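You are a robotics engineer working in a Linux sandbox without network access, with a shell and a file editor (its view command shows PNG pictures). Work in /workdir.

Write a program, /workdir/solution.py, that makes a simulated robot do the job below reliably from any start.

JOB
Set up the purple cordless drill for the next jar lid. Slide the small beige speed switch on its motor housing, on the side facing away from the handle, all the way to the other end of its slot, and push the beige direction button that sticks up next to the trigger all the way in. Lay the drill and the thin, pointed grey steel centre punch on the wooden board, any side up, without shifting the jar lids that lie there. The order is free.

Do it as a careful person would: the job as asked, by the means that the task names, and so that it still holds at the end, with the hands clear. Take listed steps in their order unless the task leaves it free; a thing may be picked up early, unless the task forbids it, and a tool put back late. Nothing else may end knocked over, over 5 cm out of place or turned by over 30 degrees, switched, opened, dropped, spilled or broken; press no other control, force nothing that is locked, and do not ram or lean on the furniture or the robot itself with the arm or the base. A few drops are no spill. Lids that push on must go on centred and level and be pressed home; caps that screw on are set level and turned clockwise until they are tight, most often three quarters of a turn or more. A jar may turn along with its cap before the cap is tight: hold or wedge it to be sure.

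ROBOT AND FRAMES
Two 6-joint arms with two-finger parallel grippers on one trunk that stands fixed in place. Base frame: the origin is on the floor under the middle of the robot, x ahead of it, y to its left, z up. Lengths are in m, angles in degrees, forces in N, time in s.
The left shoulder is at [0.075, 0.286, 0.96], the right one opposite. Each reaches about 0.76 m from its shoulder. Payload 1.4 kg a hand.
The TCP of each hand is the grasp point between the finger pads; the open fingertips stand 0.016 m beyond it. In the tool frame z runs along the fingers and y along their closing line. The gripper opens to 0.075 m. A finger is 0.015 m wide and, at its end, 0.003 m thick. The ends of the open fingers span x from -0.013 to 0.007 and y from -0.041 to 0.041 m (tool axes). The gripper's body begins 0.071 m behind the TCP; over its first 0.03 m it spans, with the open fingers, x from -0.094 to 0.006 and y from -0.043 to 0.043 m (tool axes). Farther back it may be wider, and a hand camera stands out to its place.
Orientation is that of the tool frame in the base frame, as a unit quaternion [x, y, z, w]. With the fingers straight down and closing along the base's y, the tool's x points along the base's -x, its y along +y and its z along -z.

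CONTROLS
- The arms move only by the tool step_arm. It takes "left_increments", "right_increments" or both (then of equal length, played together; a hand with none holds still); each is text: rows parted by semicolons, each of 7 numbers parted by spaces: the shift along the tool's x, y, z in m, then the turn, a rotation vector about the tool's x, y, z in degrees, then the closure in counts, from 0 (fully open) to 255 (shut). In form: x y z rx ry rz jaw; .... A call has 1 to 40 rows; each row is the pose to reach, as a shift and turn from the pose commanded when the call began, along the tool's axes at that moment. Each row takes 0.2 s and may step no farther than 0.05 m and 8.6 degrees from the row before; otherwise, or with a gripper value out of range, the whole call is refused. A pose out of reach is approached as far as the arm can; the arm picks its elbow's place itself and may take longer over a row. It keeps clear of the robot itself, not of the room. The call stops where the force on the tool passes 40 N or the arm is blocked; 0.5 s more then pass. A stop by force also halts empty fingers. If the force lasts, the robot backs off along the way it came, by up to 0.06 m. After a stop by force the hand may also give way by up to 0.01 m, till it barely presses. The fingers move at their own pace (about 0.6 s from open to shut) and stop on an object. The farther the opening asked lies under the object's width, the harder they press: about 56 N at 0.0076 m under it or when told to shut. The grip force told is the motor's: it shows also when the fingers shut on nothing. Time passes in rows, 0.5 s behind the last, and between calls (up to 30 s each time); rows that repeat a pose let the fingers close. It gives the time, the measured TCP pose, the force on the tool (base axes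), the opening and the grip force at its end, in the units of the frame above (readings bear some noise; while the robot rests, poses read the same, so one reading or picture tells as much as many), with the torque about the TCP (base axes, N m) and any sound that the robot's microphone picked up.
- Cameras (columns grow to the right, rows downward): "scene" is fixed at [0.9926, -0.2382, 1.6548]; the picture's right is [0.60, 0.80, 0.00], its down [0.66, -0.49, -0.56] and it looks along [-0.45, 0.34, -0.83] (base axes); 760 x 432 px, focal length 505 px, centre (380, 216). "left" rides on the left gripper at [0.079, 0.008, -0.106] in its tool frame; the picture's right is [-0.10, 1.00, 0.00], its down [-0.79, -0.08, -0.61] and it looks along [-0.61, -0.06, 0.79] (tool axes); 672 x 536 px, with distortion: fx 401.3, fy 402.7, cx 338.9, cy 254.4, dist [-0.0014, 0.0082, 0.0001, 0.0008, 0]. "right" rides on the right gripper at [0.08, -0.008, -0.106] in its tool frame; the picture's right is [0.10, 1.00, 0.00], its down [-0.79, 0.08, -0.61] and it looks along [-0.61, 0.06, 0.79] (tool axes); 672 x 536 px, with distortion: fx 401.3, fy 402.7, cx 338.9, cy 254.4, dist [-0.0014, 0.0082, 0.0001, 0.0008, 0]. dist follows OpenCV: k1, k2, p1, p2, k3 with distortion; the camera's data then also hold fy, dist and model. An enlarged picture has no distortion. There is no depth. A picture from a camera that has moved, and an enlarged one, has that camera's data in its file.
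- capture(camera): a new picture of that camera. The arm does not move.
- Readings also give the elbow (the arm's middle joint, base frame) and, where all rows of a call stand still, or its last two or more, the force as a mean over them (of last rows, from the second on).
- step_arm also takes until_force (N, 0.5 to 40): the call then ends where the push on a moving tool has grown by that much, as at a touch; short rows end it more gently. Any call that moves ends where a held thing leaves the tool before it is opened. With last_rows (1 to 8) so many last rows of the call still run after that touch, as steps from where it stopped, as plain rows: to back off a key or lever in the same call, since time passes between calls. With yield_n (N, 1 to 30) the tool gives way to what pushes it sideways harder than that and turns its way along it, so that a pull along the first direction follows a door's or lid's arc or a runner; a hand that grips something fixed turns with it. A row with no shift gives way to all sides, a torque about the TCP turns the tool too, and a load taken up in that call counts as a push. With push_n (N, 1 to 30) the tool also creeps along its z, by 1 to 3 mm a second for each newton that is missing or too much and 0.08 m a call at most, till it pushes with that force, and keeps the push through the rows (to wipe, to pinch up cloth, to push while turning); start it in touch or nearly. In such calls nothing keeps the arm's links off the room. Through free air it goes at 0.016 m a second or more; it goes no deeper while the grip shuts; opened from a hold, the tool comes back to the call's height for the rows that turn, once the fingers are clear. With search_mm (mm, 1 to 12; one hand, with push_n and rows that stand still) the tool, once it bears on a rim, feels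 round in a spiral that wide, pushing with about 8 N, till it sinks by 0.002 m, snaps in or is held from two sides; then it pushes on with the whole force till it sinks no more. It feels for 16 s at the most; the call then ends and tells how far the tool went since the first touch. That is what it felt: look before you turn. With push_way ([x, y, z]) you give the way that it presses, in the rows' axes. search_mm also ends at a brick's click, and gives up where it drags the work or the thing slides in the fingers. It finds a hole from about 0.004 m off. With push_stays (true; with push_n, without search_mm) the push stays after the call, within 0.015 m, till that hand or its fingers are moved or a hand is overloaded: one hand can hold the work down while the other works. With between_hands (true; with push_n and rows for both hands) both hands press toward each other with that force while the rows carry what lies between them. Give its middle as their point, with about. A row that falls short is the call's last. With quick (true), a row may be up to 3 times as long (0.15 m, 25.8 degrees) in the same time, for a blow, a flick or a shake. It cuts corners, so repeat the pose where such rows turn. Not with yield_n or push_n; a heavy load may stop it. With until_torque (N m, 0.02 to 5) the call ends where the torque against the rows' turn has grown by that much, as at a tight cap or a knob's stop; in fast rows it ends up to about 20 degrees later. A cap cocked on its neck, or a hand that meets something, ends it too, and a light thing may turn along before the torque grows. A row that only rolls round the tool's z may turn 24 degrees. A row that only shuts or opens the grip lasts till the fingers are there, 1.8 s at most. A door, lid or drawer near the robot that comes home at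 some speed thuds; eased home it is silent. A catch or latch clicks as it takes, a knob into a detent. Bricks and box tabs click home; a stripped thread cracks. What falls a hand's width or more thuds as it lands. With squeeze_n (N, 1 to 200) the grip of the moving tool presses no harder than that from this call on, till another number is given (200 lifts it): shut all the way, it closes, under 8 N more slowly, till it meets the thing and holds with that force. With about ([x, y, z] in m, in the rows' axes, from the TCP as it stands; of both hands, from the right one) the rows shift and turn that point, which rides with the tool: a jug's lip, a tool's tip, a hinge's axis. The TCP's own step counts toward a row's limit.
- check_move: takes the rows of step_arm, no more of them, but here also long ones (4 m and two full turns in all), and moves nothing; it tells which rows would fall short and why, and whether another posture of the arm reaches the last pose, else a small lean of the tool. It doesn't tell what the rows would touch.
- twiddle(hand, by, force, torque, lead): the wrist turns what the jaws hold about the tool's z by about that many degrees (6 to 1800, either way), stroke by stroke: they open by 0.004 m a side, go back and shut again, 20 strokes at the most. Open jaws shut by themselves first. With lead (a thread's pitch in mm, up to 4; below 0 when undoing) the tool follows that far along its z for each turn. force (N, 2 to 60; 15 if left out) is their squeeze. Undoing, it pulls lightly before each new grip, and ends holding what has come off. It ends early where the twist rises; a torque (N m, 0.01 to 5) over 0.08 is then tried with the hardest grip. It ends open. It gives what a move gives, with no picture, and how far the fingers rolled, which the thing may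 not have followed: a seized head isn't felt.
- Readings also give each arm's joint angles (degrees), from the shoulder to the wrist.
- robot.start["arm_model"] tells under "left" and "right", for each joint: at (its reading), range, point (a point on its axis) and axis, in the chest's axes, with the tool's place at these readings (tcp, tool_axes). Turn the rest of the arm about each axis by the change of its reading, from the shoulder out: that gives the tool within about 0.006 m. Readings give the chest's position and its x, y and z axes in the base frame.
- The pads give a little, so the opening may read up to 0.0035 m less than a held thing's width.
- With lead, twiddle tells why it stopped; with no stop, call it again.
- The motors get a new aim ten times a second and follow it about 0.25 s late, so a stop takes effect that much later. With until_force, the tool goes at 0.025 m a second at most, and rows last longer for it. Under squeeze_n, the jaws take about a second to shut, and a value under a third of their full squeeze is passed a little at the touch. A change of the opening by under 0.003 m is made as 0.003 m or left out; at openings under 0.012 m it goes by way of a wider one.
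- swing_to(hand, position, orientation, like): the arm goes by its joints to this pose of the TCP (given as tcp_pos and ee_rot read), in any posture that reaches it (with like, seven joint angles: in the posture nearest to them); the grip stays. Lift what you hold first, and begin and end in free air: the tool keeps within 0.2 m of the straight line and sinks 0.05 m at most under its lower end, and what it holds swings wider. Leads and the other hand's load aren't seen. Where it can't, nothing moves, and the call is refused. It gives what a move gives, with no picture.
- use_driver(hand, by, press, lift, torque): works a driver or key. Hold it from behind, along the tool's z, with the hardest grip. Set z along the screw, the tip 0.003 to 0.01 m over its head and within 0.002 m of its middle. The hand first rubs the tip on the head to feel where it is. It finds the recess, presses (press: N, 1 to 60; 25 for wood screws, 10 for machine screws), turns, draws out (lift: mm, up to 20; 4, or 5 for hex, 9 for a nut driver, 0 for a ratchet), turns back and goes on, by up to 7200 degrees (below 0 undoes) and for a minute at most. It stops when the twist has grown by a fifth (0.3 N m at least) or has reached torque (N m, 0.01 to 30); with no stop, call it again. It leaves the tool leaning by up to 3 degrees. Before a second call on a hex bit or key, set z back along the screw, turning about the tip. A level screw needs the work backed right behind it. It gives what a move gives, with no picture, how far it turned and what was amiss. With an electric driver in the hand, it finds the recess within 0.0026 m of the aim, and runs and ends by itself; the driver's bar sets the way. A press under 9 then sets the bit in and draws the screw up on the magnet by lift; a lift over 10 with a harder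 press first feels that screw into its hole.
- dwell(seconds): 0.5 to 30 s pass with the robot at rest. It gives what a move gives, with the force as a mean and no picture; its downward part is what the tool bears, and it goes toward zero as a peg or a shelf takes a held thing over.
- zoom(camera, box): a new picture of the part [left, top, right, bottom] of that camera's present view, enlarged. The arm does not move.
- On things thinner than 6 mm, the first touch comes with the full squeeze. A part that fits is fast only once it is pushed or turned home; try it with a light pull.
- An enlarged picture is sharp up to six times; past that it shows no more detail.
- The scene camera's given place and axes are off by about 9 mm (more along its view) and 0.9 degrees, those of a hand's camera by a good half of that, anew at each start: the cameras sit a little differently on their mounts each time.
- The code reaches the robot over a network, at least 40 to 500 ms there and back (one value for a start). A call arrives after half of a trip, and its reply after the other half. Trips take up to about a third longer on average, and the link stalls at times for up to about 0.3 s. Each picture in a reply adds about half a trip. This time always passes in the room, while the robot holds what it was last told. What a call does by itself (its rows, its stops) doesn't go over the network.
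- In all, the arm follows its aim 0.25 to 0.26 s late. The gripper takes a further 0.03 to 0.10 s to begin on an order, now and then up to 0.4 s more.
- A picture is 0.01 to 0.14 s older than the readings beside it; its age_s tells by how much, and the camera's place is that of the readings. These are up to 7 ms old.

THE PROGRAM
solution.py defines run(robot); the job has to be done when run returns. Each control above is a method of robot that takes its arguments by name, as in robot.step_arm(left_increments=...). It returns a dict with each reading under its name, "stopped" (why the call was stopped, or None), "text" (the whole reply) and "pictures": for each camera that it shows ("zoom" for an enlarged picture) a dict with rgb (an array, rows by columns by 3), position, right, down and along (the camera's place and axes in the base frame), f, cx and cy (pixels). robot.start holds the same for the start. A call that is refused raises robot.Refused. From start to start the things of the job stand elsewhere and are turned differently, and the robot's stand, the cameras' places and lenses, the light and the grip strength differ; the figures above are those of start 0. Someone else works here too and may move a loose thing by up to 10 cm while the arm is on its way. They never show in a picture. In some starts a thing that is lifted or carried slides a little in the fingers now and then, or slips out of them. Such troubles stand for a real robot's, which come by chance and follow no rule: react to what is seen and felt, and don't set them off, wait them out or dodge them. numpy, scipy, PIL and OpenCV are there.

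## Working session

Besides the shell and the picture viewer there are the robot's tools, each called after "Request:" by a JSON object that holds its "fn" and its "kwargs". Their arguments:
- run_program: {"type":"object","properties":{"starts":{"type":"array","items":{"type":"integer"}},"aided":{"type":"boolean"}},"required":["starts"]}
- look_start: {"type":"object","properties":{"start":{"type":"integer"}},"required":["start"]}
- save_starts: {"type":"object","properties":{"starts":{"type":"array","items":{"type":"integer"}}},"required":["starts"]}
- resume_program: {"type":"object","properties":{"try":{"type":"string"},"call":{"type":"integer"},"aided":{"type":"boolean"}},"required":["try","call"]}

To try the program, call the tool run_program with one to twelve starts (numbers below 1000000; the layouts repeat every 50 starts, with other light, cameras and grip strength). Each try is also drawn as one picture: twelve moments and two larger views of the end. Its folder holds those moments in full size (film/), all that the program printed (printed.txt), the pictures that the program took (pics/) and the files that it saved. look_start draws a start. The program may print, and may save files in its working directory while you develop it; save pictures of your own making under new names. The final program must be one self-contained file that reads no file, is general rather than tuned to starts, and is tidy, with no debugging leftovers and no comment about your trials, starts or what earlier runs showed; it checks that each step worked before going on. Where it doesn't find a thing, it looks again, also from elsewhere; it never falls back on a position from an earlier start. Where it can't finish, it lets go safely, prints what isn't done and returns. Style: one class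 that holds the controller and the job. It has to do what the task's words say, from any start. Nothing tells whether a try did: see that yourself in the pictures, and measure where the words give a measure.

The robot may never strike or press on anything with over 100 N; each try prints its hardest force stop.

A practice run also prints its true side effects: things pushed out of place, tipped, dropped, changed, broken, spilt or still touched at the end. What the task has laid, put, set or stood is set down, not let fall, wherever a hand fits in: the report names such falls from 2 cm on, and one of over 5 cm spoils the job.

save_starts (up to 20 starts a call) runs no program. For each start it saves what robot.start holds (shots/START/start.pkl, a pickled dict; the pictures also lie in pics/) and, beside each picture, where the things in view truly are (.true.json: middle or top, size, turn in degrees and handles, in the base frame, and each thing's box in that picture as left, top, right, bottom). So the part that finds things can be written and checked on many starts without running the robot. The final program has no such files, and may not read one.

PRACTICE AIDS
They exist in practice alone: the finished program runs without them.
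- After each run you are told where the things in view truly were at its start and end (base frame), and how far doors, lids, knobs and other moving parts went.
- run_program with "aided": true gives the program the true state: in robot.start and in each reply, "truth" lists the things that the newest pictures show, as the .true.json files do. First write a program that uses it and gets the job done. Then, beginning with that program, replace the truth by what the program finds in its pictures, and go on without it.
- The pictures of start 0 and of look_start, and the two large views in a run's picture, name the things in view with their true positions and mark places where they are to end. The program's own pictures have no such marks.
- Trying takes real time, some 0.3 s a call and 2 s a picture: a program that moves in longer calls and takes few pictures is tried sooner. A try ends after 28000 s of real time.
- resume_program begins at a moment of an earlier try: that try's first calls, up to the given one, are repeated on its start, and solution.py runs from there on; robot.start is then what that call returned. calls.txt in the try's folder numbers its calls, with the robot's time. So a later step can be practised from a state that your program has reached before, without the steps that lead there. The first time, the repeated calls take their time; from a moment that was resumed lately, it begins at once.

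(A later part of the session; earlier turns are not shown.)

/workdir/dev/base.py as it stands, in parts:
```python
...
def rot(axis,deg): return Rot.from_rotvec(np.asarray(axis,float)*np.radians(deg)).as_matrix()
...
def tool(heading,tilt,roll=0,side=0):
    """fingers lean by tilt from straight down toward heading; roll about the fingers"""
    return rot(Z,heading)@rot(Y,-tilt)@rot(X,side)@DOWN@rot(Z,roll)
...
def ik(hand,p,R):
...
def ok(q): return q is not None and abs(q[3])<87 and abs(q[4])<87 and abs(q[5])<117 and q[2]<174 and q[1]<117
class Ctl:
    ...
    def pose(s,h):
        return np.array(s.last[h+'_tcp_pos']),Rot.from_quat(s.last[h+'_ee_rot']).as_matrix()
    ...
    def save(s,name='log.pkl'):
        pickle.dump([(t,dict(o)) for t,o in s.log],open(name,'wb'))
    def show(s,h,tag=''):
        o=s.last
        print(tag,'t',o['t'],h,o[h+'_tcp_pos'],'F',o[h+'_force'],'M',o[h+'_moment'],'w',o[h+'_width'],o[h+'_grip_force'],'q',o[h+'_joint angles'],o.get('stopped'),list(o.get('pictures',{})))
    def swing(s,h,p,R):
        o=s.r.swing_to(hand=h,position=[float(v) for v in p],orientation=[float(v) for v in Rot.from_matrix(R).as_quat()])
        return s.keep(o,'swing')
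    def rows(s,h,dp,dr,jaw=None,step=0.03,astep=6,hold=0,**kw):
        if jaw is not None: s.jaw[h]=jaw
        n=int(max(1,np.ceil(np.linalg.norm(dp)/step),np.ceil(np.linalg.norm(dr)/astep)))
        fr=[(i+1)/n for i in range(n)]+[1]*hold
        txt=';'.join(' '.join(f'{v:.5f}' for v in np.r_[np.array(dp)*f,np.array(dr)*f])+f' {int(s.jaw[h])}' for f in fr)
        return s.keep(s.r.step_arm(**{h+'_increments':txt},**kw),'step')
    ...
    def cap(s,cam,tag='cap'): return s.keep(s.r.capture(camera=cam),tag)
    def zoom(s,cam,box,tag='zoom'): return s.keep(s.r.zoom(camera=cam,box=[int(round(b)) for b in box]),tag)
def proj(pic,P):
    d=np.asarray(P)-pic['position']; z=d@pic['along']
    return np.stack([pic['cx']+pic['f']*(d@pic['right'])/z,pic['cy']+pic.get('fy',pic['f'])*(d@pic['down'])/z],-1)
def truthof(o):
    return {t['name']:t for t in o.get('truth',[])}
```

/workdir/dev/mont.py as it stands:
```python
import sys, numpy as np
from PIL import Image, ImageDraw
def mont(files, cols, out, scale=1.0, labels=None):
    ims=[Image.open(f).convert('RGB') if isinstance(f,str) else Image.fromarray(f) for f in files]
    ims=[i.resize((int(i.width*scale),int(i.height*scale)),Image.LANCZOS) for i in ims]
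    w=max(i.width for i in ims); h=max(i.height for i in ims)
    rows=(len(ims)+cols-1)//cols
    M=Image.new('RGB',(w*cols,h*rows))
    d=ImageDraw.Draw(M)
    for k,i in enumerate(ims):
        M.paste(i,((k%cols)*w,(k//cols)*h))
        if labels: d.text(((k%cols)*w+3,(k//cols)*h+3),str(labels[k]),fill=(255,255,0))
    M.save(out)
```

View /workdir/runs/004_start0/film.png

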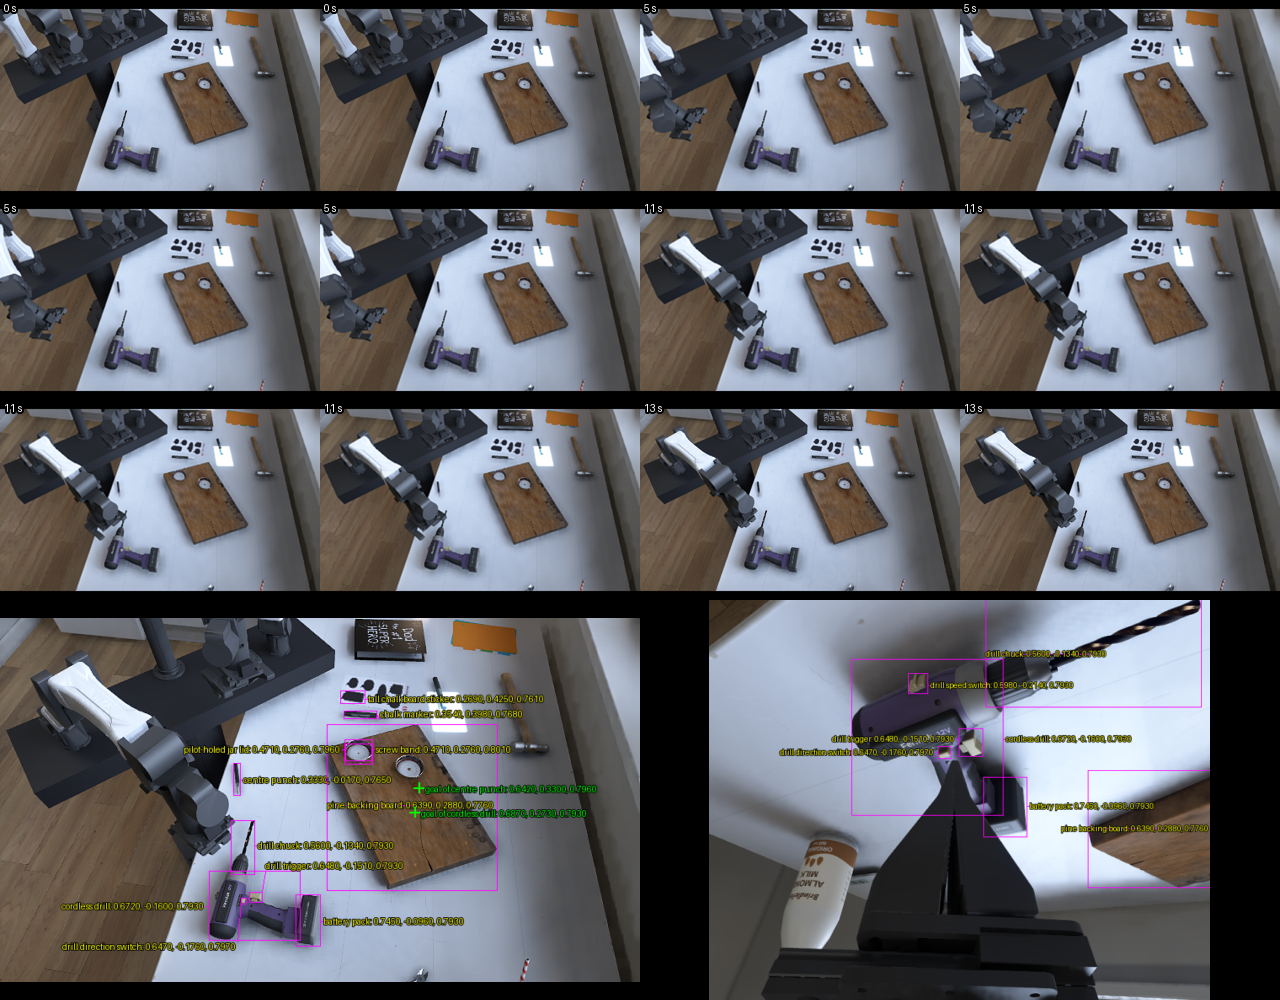

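```bash
cd /workdir/dev; python3 -c "
from mont import *
d='../runs/004_start0/pics/'
mont([d+f for f in ['001_zoom.png','002_zoom.png','003_zoom.png','022_zoom.png']],2,'../view/a.png')
mont([d+f for f in ['006_zoom.png','009_zoom.png','013_zoom.png','016_zoom.png','020_zoom.png','012_right.png']],3,'../view/b.png')
"
```

```text
(no output)
```

View /workdir/view/a.png

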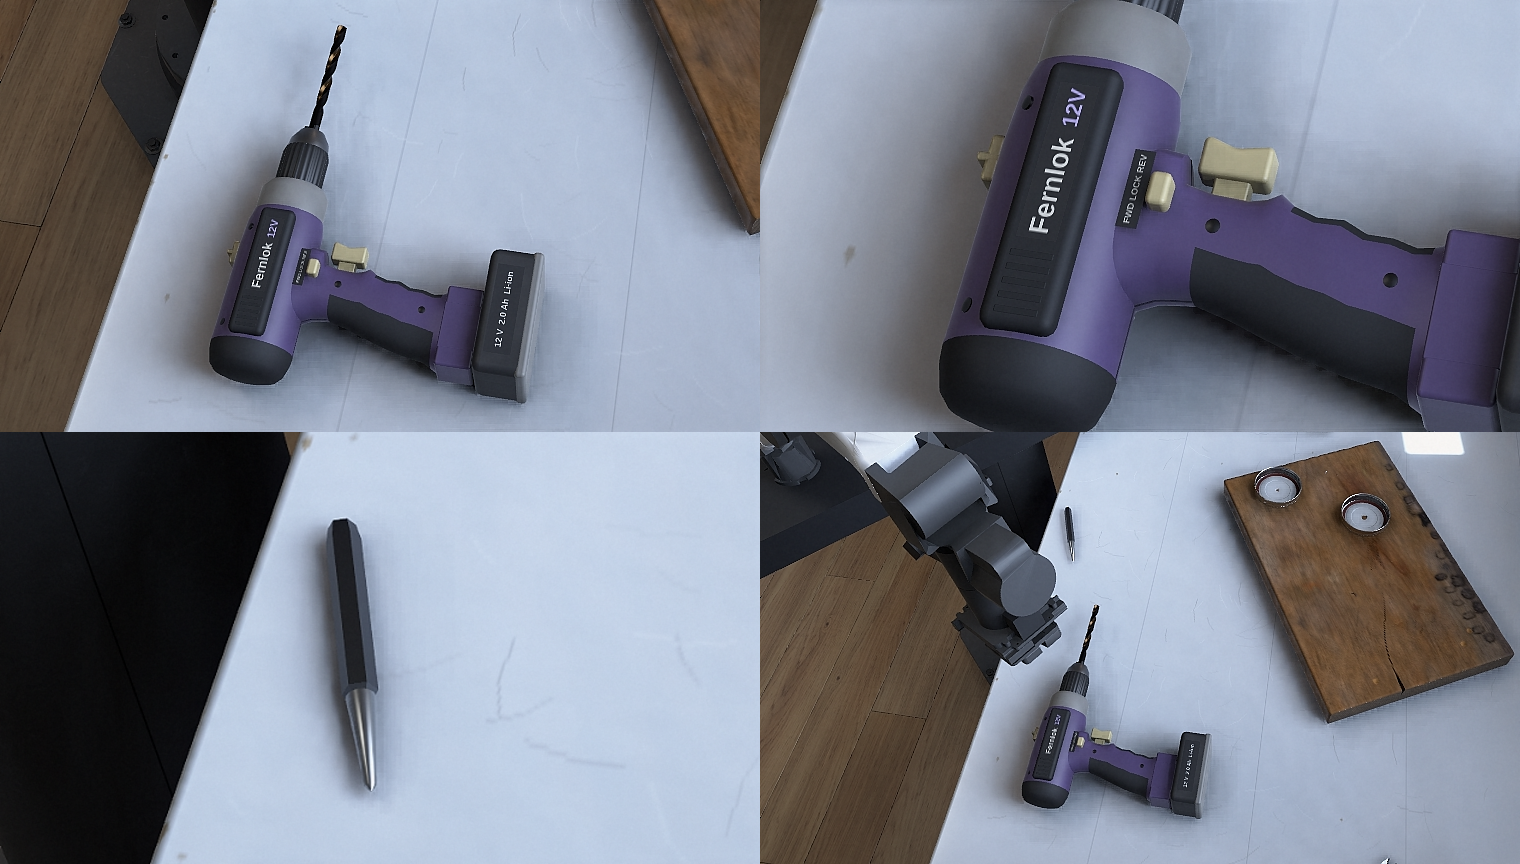

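View /workdir/view/b.png

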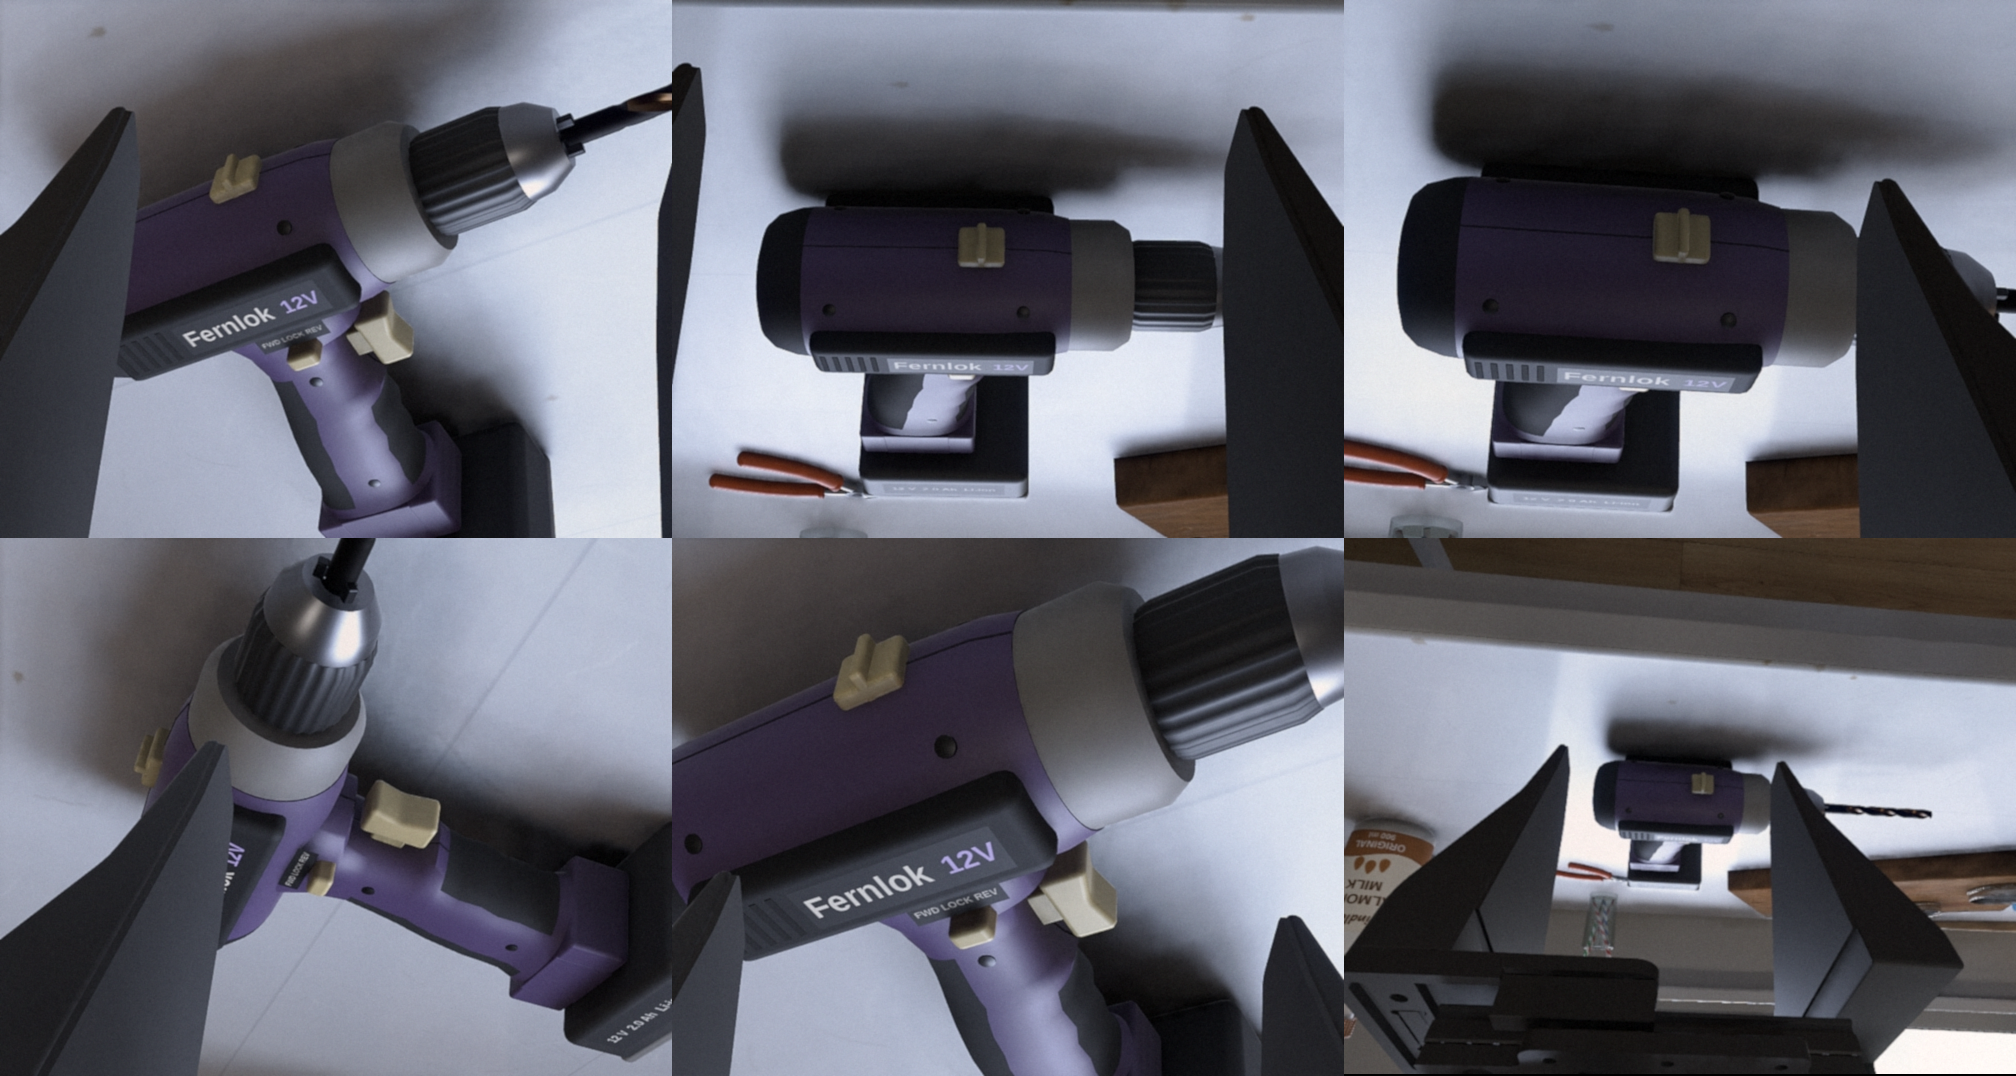

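```bash
cd /workdir
cat > dev/e2.py <<'E'
def run(robot):
    c=Ctl(robot); c.log.append(('start',robot.start))
    sc=robot.start['pictures']['scene']
    def look(p,R,half=60):
        u,v=proj(sc,p-0.06*R[:,2])
        c.zoom('scene',[max(0,u-half*1.76),max(0,v-half),min(760,u+half*1.76),min(432,v+half)])
    c.swing('left',(0.3,0.4,1.05),tool(20,10))
    P=np.array([0.62,-0.1,1.05])
    for jaw in (0,255):
        c.rows('right',[0,0,0],[0,0,0],jaw=jaw,hold=3)
        for hd,tl,rl in [(60,100,90),(60,100,0),(60,100,-90),(60,100,45)]:
            R=tool(hd,tl,rl); p=np.array([0.60,0.0,1.1])
            print(ik('right',p,R))
            try: c.swing('right',p,R)
            except robot.Refused as e: print('refused',e); continue
            c.show('right')
            look(*c.pose('right'),half=85)
            pp,RR=c.pose('right'); look(pp+0.04*RR[:,2],RR,half=38)
    c.save()
E
cd dev; python3 -c "
from base import *
import pickle
s=pickle.load(open('../shots/0/start.pkl','rb'))
sc=s['pictures']['scene']
for hd,tl,rl in [(60,100,90),(60,100,0),(60,100,-90),(60,100,45)]:
    R=tool(hd,tl,rl); p=np.array([0.60,0.0,1.1]); d=p-sc['position']; d/=np.linalg.norm(d)
    print(ik('right',p,R), proj(sc,p), R.T@d)
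"; cat base.py e2.py > ../solution.py
```

```text
[ 15.3528  45.3753  79.8108 -49.106   43.7936  99.7328   0.4328] [349.228  169.5382] [ 0.6375 -0.7611 -0.1201]
[ 18.45    34.1253  88.4065 -45.7896  40.7831   8.7493   0.4106] [349.228  169.5382] [ 0.7611  0.6375 -0.1201]
[ 23.2075  33.5038  99.9488 -55.8702  36.1442 -82.6004   0.377 ] [349.228  169.5382] [-0.6375  0.7611 -0.1201]
[ 15.965   40.0678  81.7007 -45.5493  43.1993  54.5308   0.4281] [349.228  169.5382] [ 0.9889 -0.0874 -0.1201]
```

```bash
cd /workdir/dev; sed -i 's/\[(60,100,90),(60,100,0),(60,100,-90),(60,100,45)\]/[(60,95,40),(60,95,-50),(60,95,-110)]/' e2.py; cat base.py e2.py > ../solution.py
```

```text
(no output)
```

Request:
{"fn": "run_program", "kwargs": {"starts": [0]}}

```text
start 0: the program ran to its end; ended at 18 s after 21 calls; force stops 0; side effects: none; picture: runs/005_start0/film.png
truly, at the start (base frame, m): drill speed switch middle [0.598, -0.214, 0.793], slid to 0.0 (shut 0.0, open 0.009); drill direction switch middle [0.647, -0.176, 0.797], slid to 0.004 (shut -0.004, open 0.004); cordless drill middle [0.672, -0.16, 0.793], turned 135.0 degrees; backing board top [0.687, 0.273, 0.793], turned 162.0 degrees; centre punch middle [0.333, -0.017, 0.765], turned 155.0 degrees; pine backing board middle [0.639, 0.288, 0.776], turned 162.0 degrees; screw band middle [0.471, 0.276, 0.801], turned -123.0 degrees; drill chuck middle [0.56, -0.134, 0.793], turned to -0.0 degrees (shut 0.0, open 360.0); pilot-holed jar lid middle [0.471, 0.276, 0.796], turned -123.0 degrees; chalk marker middle [0.354, 0.398, 0.768], turned -41.0 degrees; drill trigger middle [0.648, -0.151, 0.793], slid to -0.0 (shut 0.0, open 0.007); tall chalkboard sticker middle [0.269, 0.425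, 0.761], turned -49.0 degrees
truly, at the end (base frame, m): drill direction switch middle [0.647, -0.176, 0.797], slid to 0.004 (shut -0.004, open 0.004); cordless drill middle [0.672, -0.16, 0.793], turned 135.0 degrees; backing board top [0.687, 0.273, 0.793], turned 162.0 degrees; centre punch middle [0.333, -0.017, 0.765], turned 155.0 degrees; pine backing board middle [0.639, 0.288, 0.776], turned 162.0 degrees; chalk marker middle [0.354, 0.398, 0.768], turned -41.0 degrees; tall chalkboard sticker middle [0.269, 0.425, 0.761], turned -49.0 degrees; marker cap middle [0.387, 0.437, 0.768], turned -41.0 degrees; sticker card middle [0.297, 0.488, 0.76], turned -49.0 degrees; long chalkboard sticker middle [0.312, 0.5, 0.761], turned -49.0 degrees; oval chalkboard sticker middle [0.221, 0.461, 0.761], turned -49.0 degrees; oval chalkboard sticker middle [0.257, 0.492, 0.761], turned -49.0 degrees; oval chalkboard sticker middle [0.362, 0.506, 0.761], turned -49.0 degrees; square chalkboard sticker middle [0.324, 0.551, 0.761], turned -49.0 degrees; screw band middle [0.471, 0.276, 0.801], turned -123.0 degrees; pilot-holed jar lid middle [0.471, 0.276, 0.796], turned -123.0 degrees
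truly, parts that move: drill speed switch slides from 0 (shut) to 9 (open) mm: 0 at the start, 0 to 0 on the way, 0 at the end; drill direction switch slides from -4 (shut) to 4 (open) mm: 4 at the start, 4 to 4 on the way, 4 at the end; drill chuck turns from 0 (shut) to 360 (open) degrees: -0 at the start, -0 to -0 on the way, -0 at the end; drill trigger slides from 0 (shut) to 7 (open) mm: -0 at the start, -0 to -0 on the way, -0 at the end
[ 16.2426  37.6856  79.5604 -34.1525  43.549   44.7706   0.4335]
 t 4.8 right [0.5978, 0.0005, 1.1056] F [-6.0, -2.1, 1.6] M [-0.06, 0.11, -0.07] w 0.075 0.0 q [16.4, 36.8, 0.0, 79.8, -33.6, 46.9, 44.6] None []
[ 21.8578  29.2192  94.2304 -39.7972  37.9712 -46.0846   0.3941]
 t 6.9 right [0.6024, 0.0005, 1.0949] F [5.5, 2.3, 0.3] M [0.02, 0.11, 0.02] w 0.075 0.1 q [21.8, 30.0, 0.0, 93.7, -39.5, 51.8, -45.7] None []
[  22.8986   32.7051   99.3811  -48.3462   36.9367 -106.2286    0.3788]
 t 8.9 right [0.6003, -0.0026, 1.1094] F [0.9, -0.3, 1.6] M [0.0, 0.1, 0.0] w 0.075 0.0 q [22.6, 32.0, 0.0, 98.9, -47.8, 52.9, -106.2] None []
[ 16.2426  37.6856  79.5604 -34.1525  43.549   44.7706   0.4335]
 t 13.3 right [0.5974, 0.001, 1.1039] F [-6.3, -1.6, -0.8] M [0.0, -0.07, -0.03] w 0.0 38.4 q [16.5, 36.9, 0.0, 80.3, -34.8, 46.8, 44.4] None []
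[ 21.8578  29.2192  94.2304 -39.7972  37.9712 -46.0846   0.3941]
 t 15.5 right [0.6031, -0.0002, 1.0938] F [6.3, 2.6, 0.3] M [-0.05, 0.15, 0.0] w 0.0 38.7 q [21.6, 30.0, 0.0, 93.5, -39.1, 51.7, -45.7] None []
[  22.8986   32.7051   99.3811  -48.3462   36.9367 -106.2286    0.3788]
 t 17.4 right [0.5996, -0.0024, 1.1105] F [1.7, -0.4, 1.6] M [0.01, 0.06, 0.03] w 0.0 38.6 q [22.7, 31.8, 0.0, 99.0, -47.9, 52.9, -106.0] None []
```

```bash
cd /workdir/dev; cat > vw.py <<'E'
from base import *
from mont import mont
def load(run):
    import glob
    return pickle.load(open(glob.glob(f'/workdir/runs/{run:03d}_*/log.pkl')[0],'rb'))
def gam(im,g=0.55): return (255*(im/255.)**g).astype(np.uint8)
E
python3 -c "
from vw import *
L=load(5); ims=[]
last=None
for t,o in L:
    if 'right_tcp_pos' in o: last=o
    if t=='zoom':
        pic=o['pictures']['zoom']; im=gam(pic['rgb']).copy()
        p=np.array(last['right_tcp_pos']); R=Rot.from_quat(last['right_ee_rot']).as_matrix()
        for k,col in enumerate([(255,0,0),(0,255,0),(0,0,255)]):
            a,b=proj(pic,[p,p+0.02*R[:,k]]); cv2.line(im,tuple(a.astype(int)),tuple(b.astype(int)),col,1)
        ims.append(im)
print([k for k in L[-1][1]])
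mont([ims[i] for i in (0,1,2,3,6,7,8,9)],2,'../view/a.png')
"
```

```text
['stopped', 'text', '5.67 times; it has an f, cx and cy of its own', 'pictures']
```

View /workdir/view/a.png

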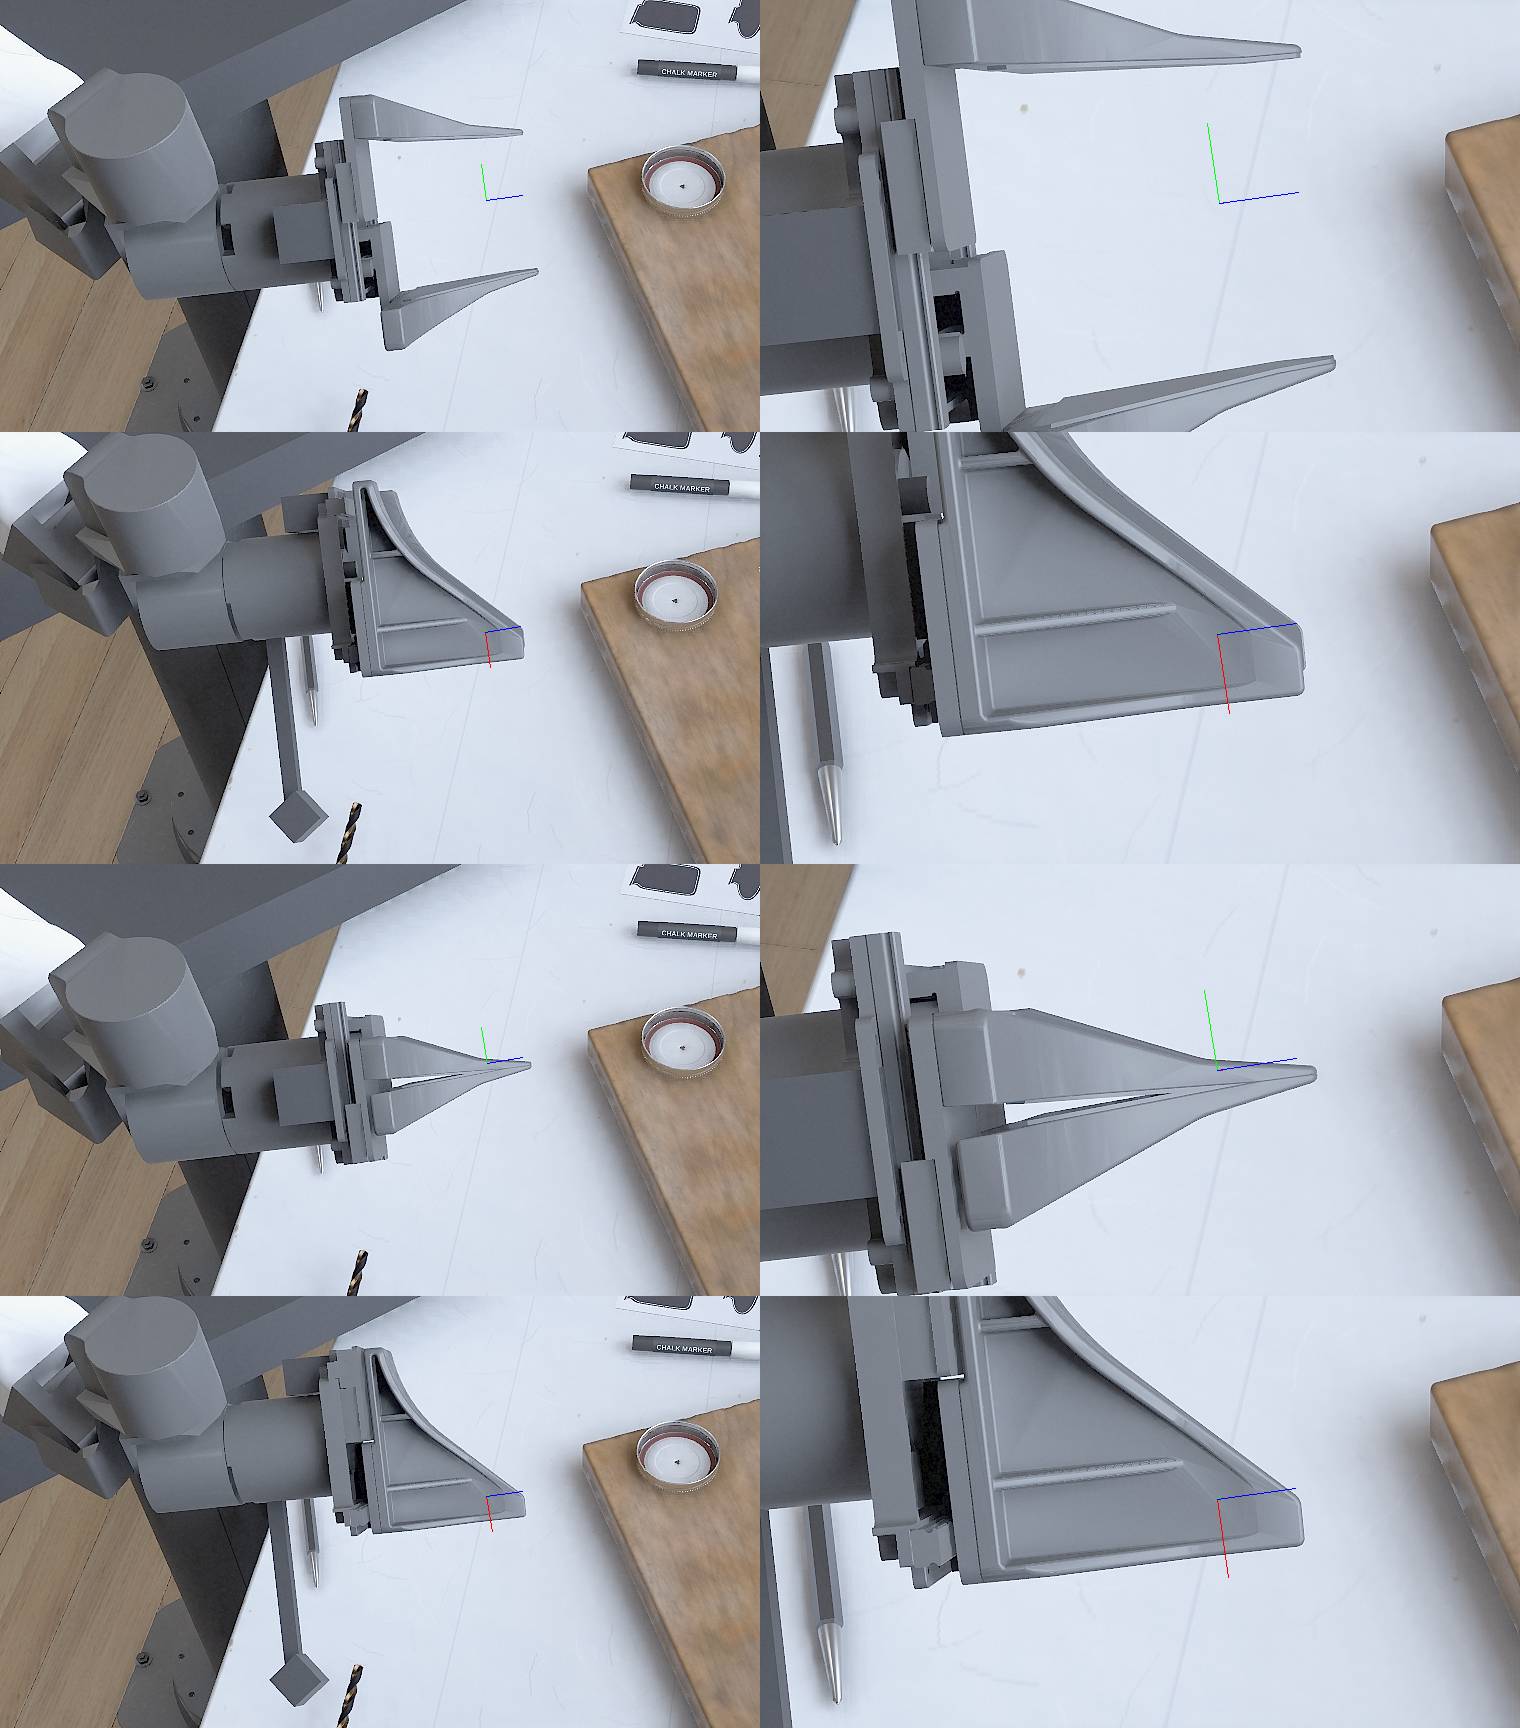

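```bash
cd /workdir
cat > dev/e3.py <<'E'
CAM={'right':np.array([0.08,-0.008,-0.106]),'left':np.array([0.079,0.008,-0.106])}
def views(hand,D,n,seed,dist=(0.2,0.32)):
    rng=np.random.default_rng(seed); out=[]
    while len(out)<n:
        R=tool(rng.uniform(-20,60),rng.uniform(-40,35),rng.uniform(-110,110),rng.uniform(-30,30))
        a=np.radians(rng.uniform(20,28)); d=R@[-np.sin(a),0,np.cos(a)]
        cam=D-d*rng.uniform(*dist); p=cam-R@CAM[hand]
        q=ik(hand,p,R)
        if ok(q) and q[6]<0.505 and p[2]>0.89 and cam[2]>0.92 and (p+R@[-0.094,0,-0.07])[2]>0.9 and p[0]>0.25: out.append((q[5],p,R))
    out.sort(key=lambda t:t[0])
    return [(p,R) for _,p,R in out]
def run(robot):
    c=Ctl(robot); c.log.append(('start',robot.start))
    T=truthof(robot.start); D=np.array(T['cordless drill']['centre'])
    c.swing('left',(0.25,0.5,1.05),tool(30,10))
    for p,R in views('right',D,16,1,(0.22,0.34)):
        try: o=c.swing('right',p,R)
        except robot.Refused as e: print('refused',e); continue
        o=c.cap('right'); pic=o['pictures']['right']
        u,v=proj(pic,D)
        u=np.clip(u,160,672-160); v=np.clip(v,128,536-128)
        c.zoom('right',[u-160,v-128,u+160,v+128])
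    c.save()
E
cd dev; cat base.py e3.py > ../solution.py
```

```text
(no output)
```

Request:
{"fn": "run_program", "kwargs": {"starts": [23], "aided": true}}

```text
start 23: the program ran to its end; ended at 35 s after 49 calls; force stops 0; side effects: none; picture: runs/006_start23/film.png
truly, at the start (base frame, m): drill speed switch middle [0.322, -0.174, 0.793], slid to 0.0 (shut 0.0, open 0.009); drill direction switch middle [0.383, -0.182, 0.797], slid to 0.004 (shut -0.004, open 0.004); cordless drill middle [0.412, -0.188, 0.793], turned 90.0 degrees; backing board top [0.734, 0.053, 0.793], turned 179.0 degrees; centre punch middle [0.491, 0.295, 0.765], turned 123.0 degrees; pine backing board middle [0.684, 0.053, 0.776], turned 179.0 degrees; drill chuck middle [0.351, -0.091, 0.793], turned to -0.0 degrees (shut 0.0, open 360.0); drill trigger middle [0.401, -0.165, 0.793], slid to -0.0 (shut 0.0, open 0.007); battery pack middle [0.509, -0.194, 0.793], turned 90.0 degrees; screw band middle [0.526, -0.007, 0.801], turned -106.0 degrees; pilot-holed jar lid middle [0.526, -0.007, 0.796], turned -106.0 degrees; screw band middle [0.62, 0.095, 0.801], turned -120.0 degrees; drilled jar lid middle [0.62, 0.095, 0.796], turned -120.0 degrees
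truly, at the end (base frame, m): drill speed switch middle [0.322, -0.174, 0.793], slid to 0.0 (shut 0.0, open 0.009); drill direction switch middle [0.383, -0.182, 0.797], slid to 0.004 (shut -0.004, open 0.004); cordless drill middle [0.412, -0.188, 0.793], turned 90.0 degrees; backing board top [0.734, 0.053, 0.793], turned 179.0 degrees; centre punch middle [0.491, 0.295, 0.765], turned 123.0 degrees; pine backing board middle [0.684, 0.053, 0.776], turned 179.0 degrees; drill chuck middle [0.351, -0.091, 0.793], turned to -0.0 degrees (shut 0.0, open 360.0); drill trigger middle [0.401, -0.165, 0.793], slid to -0.0 (shut 0.0, open 0.007); battery pack middle [0.509, -0.194, 0.793], turned 90.0 degrees; screw band middle [0.526, -0.007, 0.801], turned -106.0 degrees; pilot-holed jar lid middle [0.526, -0.007, 0.796], turned -106.0 degrees; screw band middle [0.62, 0.095, 0.801], turned -120.0 degrees; drilled jar lid middle [0.62, 0.095, 0.796], turned -120.0 degrees; oval chalkboard sticker middle [0.533, 0.569, 0.761], turned -94.0 degrees; tall chalkboard sticker middle [0.541, 0.51, 0.761], turned -94.0 degrees; chalk marker middle [0.582, 0.431, 0.768], turned -86.0 degrees
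truly, parts that move: drill speed switch slides from 0 (shut) to 9 (open) mm: 0 at the start, 0 to 0 on the way, 0 at the end; drill direction switch slides from -4 (shut) to 4 (open) mm: 4 at the start, 4 to 4 on the way, 4 at the end; drill chuck turns from 0 (shut) to 360 (open) degrees: -0 at the start, -0 to -0 on the way, -0 at the end; drill trigger slides from 0 (shut) to 7 (open) mm: -0 at the start, -0 to -0 on the way, -0 at the end; clippers handle turns from 0 (shut) to 20 (open) degrees: 20 at the start, 20 to 20 on the way, 20 at the end
```

```bash
cd /workdir/dev; python3 -c "
from vw import *
L=load(6); ims=[]
for t,o in L:
    if t=='zoom':
        pic=o['pictures']['zoom']; im=gam(pic['rgb'],0.7).copy()
        a=proj(pic,[0.383,-0.182,0.819]); cv2.circle(im,tuple(a.astype(int)),4,(255,0,0),-1)
        ims.append(im)
mont(ims,4,'../view/a.png',0.6,list(range(16)))
"
```

```text
(no output)
```

View /workdir/view/a.png

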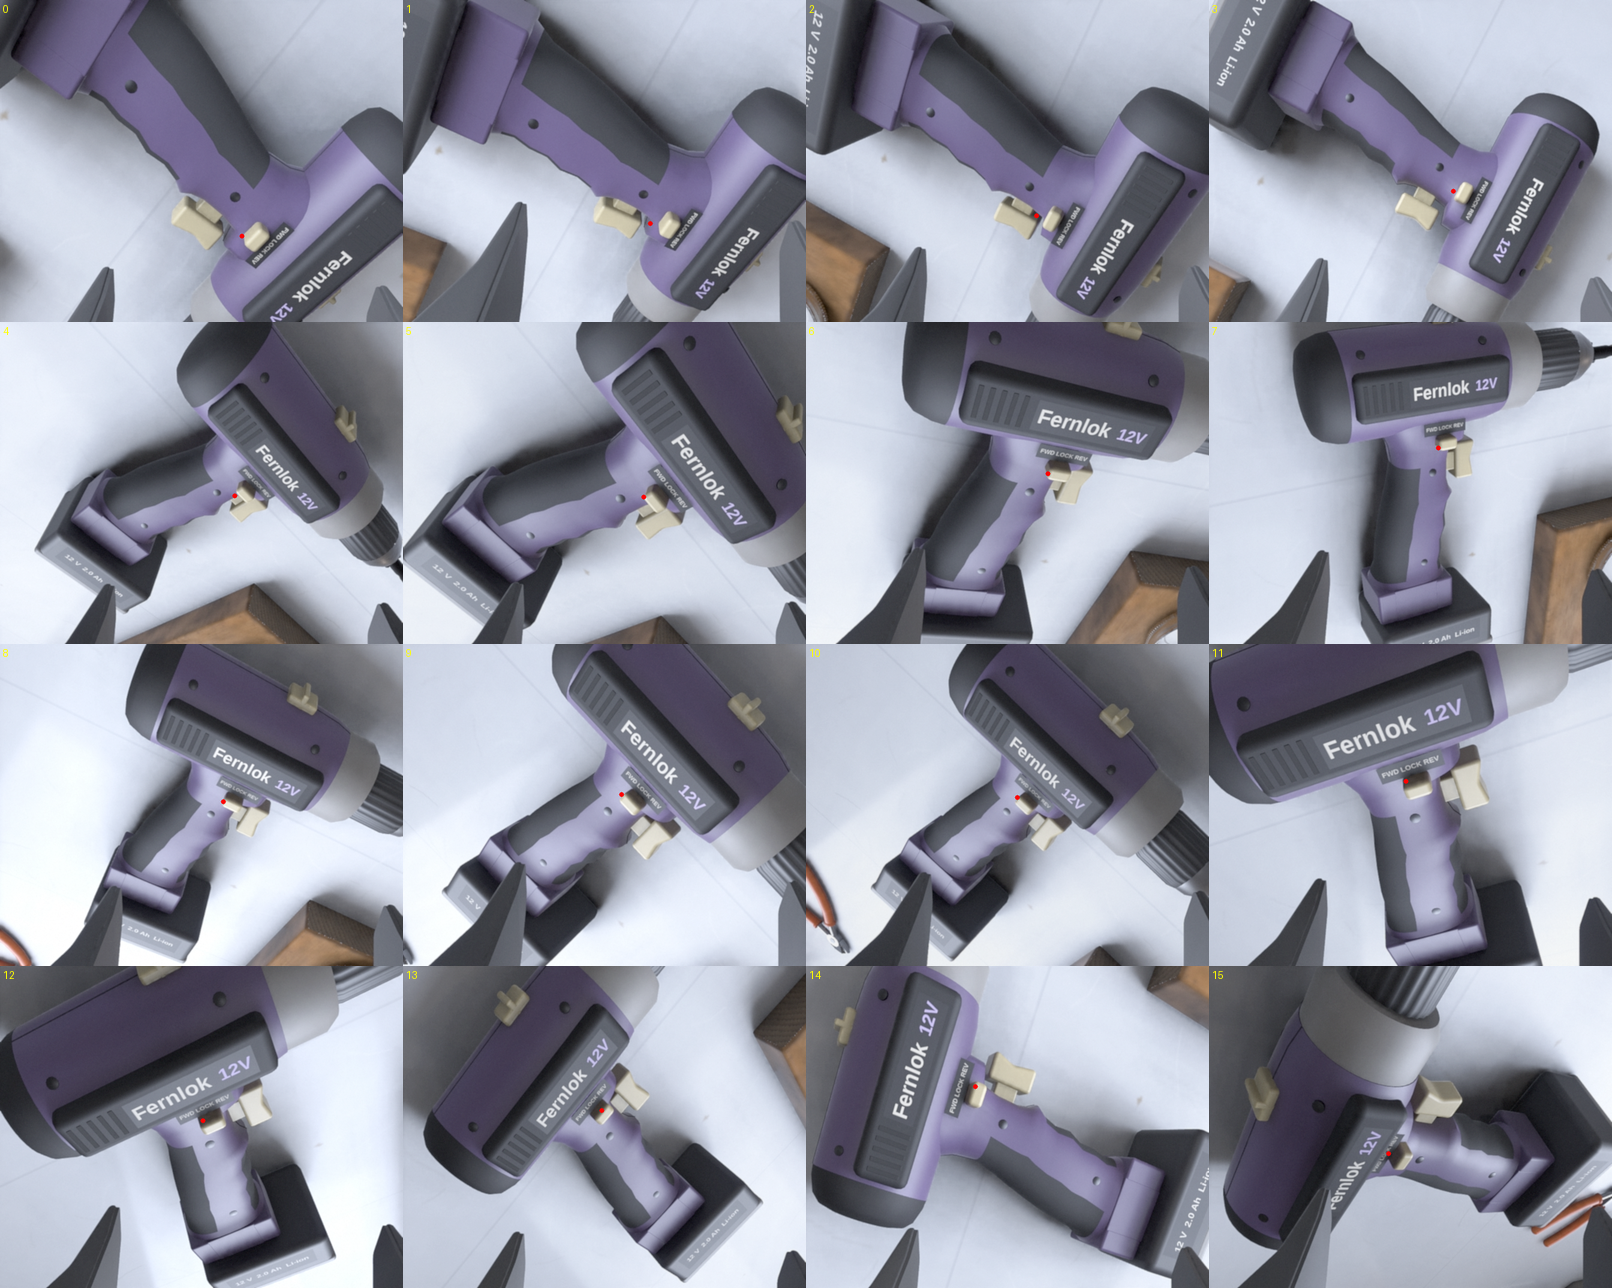

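```bash
cd /workdir/dev; cat >> vw.py <<'E'
def rectify(pic,o,yaw,z,xr,yr,res,grid=0.01):
    xs=np.arange(xr[0],xr[1],res); ys=np.arange(yr[1],yr[0],-res)
    gx,gy=np.meshgrid(xs,ys); P=np.stack([gx,gy,np.zeros_like(gx)+z],-1)@rot(Z,yaw).T+o
    uv=proj(pic,P).astype(np.float32)
    im=cv2.remap(gam(pic['rgb'],0.7),uv[...,0]-0.5,uv[...,1]-0.5,cv2.INTER_CUBIC)
    if grid:
        ov=im.copy()
        for x in np.arange(np.ceil(xr[0]/grid),xr[1]/grid):
            c=int(round((x*grid-xr[0])/res)); cv2.line(ov,(c,0),(c,9999),(255,0,0) if x%5==0 else (0,200,0),1)
            if x%2==0: cv2.putText(im,str(int(x*grid*1000)),(c+2,12),0,0.4,(255,255,0));cv2.putText(ov,str(int(x*grid*1000)),(c+2,12),0,0.4,(255,255,0))
        for y in np.arange(np.ceil(yr[0]/grid),yr[1]/grid):
            c=int(round((yr[1]-y*grid)/res)); cv2.line(ov,(0,c),(9999,c),(255,0,0) if y%5==0 else (0,200,0),1)
            if y%2==0: cv2.putText(im,str(int(y*grid*1000)),(2,c-2),0,0.4,(255,0,0));cv2.putText(ov,str(int(y*grid*1000)),(2,c-2),0,0.4,(255,0,0))
        im=cv2.addWeighted(im,0.7,ov,0.3,0)
    return im
E
python3 -c "
from vw import *
L=load(4); pic=L[1][1]['pictures']['zoom']
D=np.array([0.672,-0.16,0.793]); print(rot(Z,135).T@(pic['position']-D))
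a=rectify(pic,D,135,0,(-0.1,0.23),(-0.15,0.12),0.0003)
Image=__import__('PIL.Image').Image
Image.fromarray(a).save('../view/a.png')
"
```

```text
[-0.282  -0.1714  0.8618]
```

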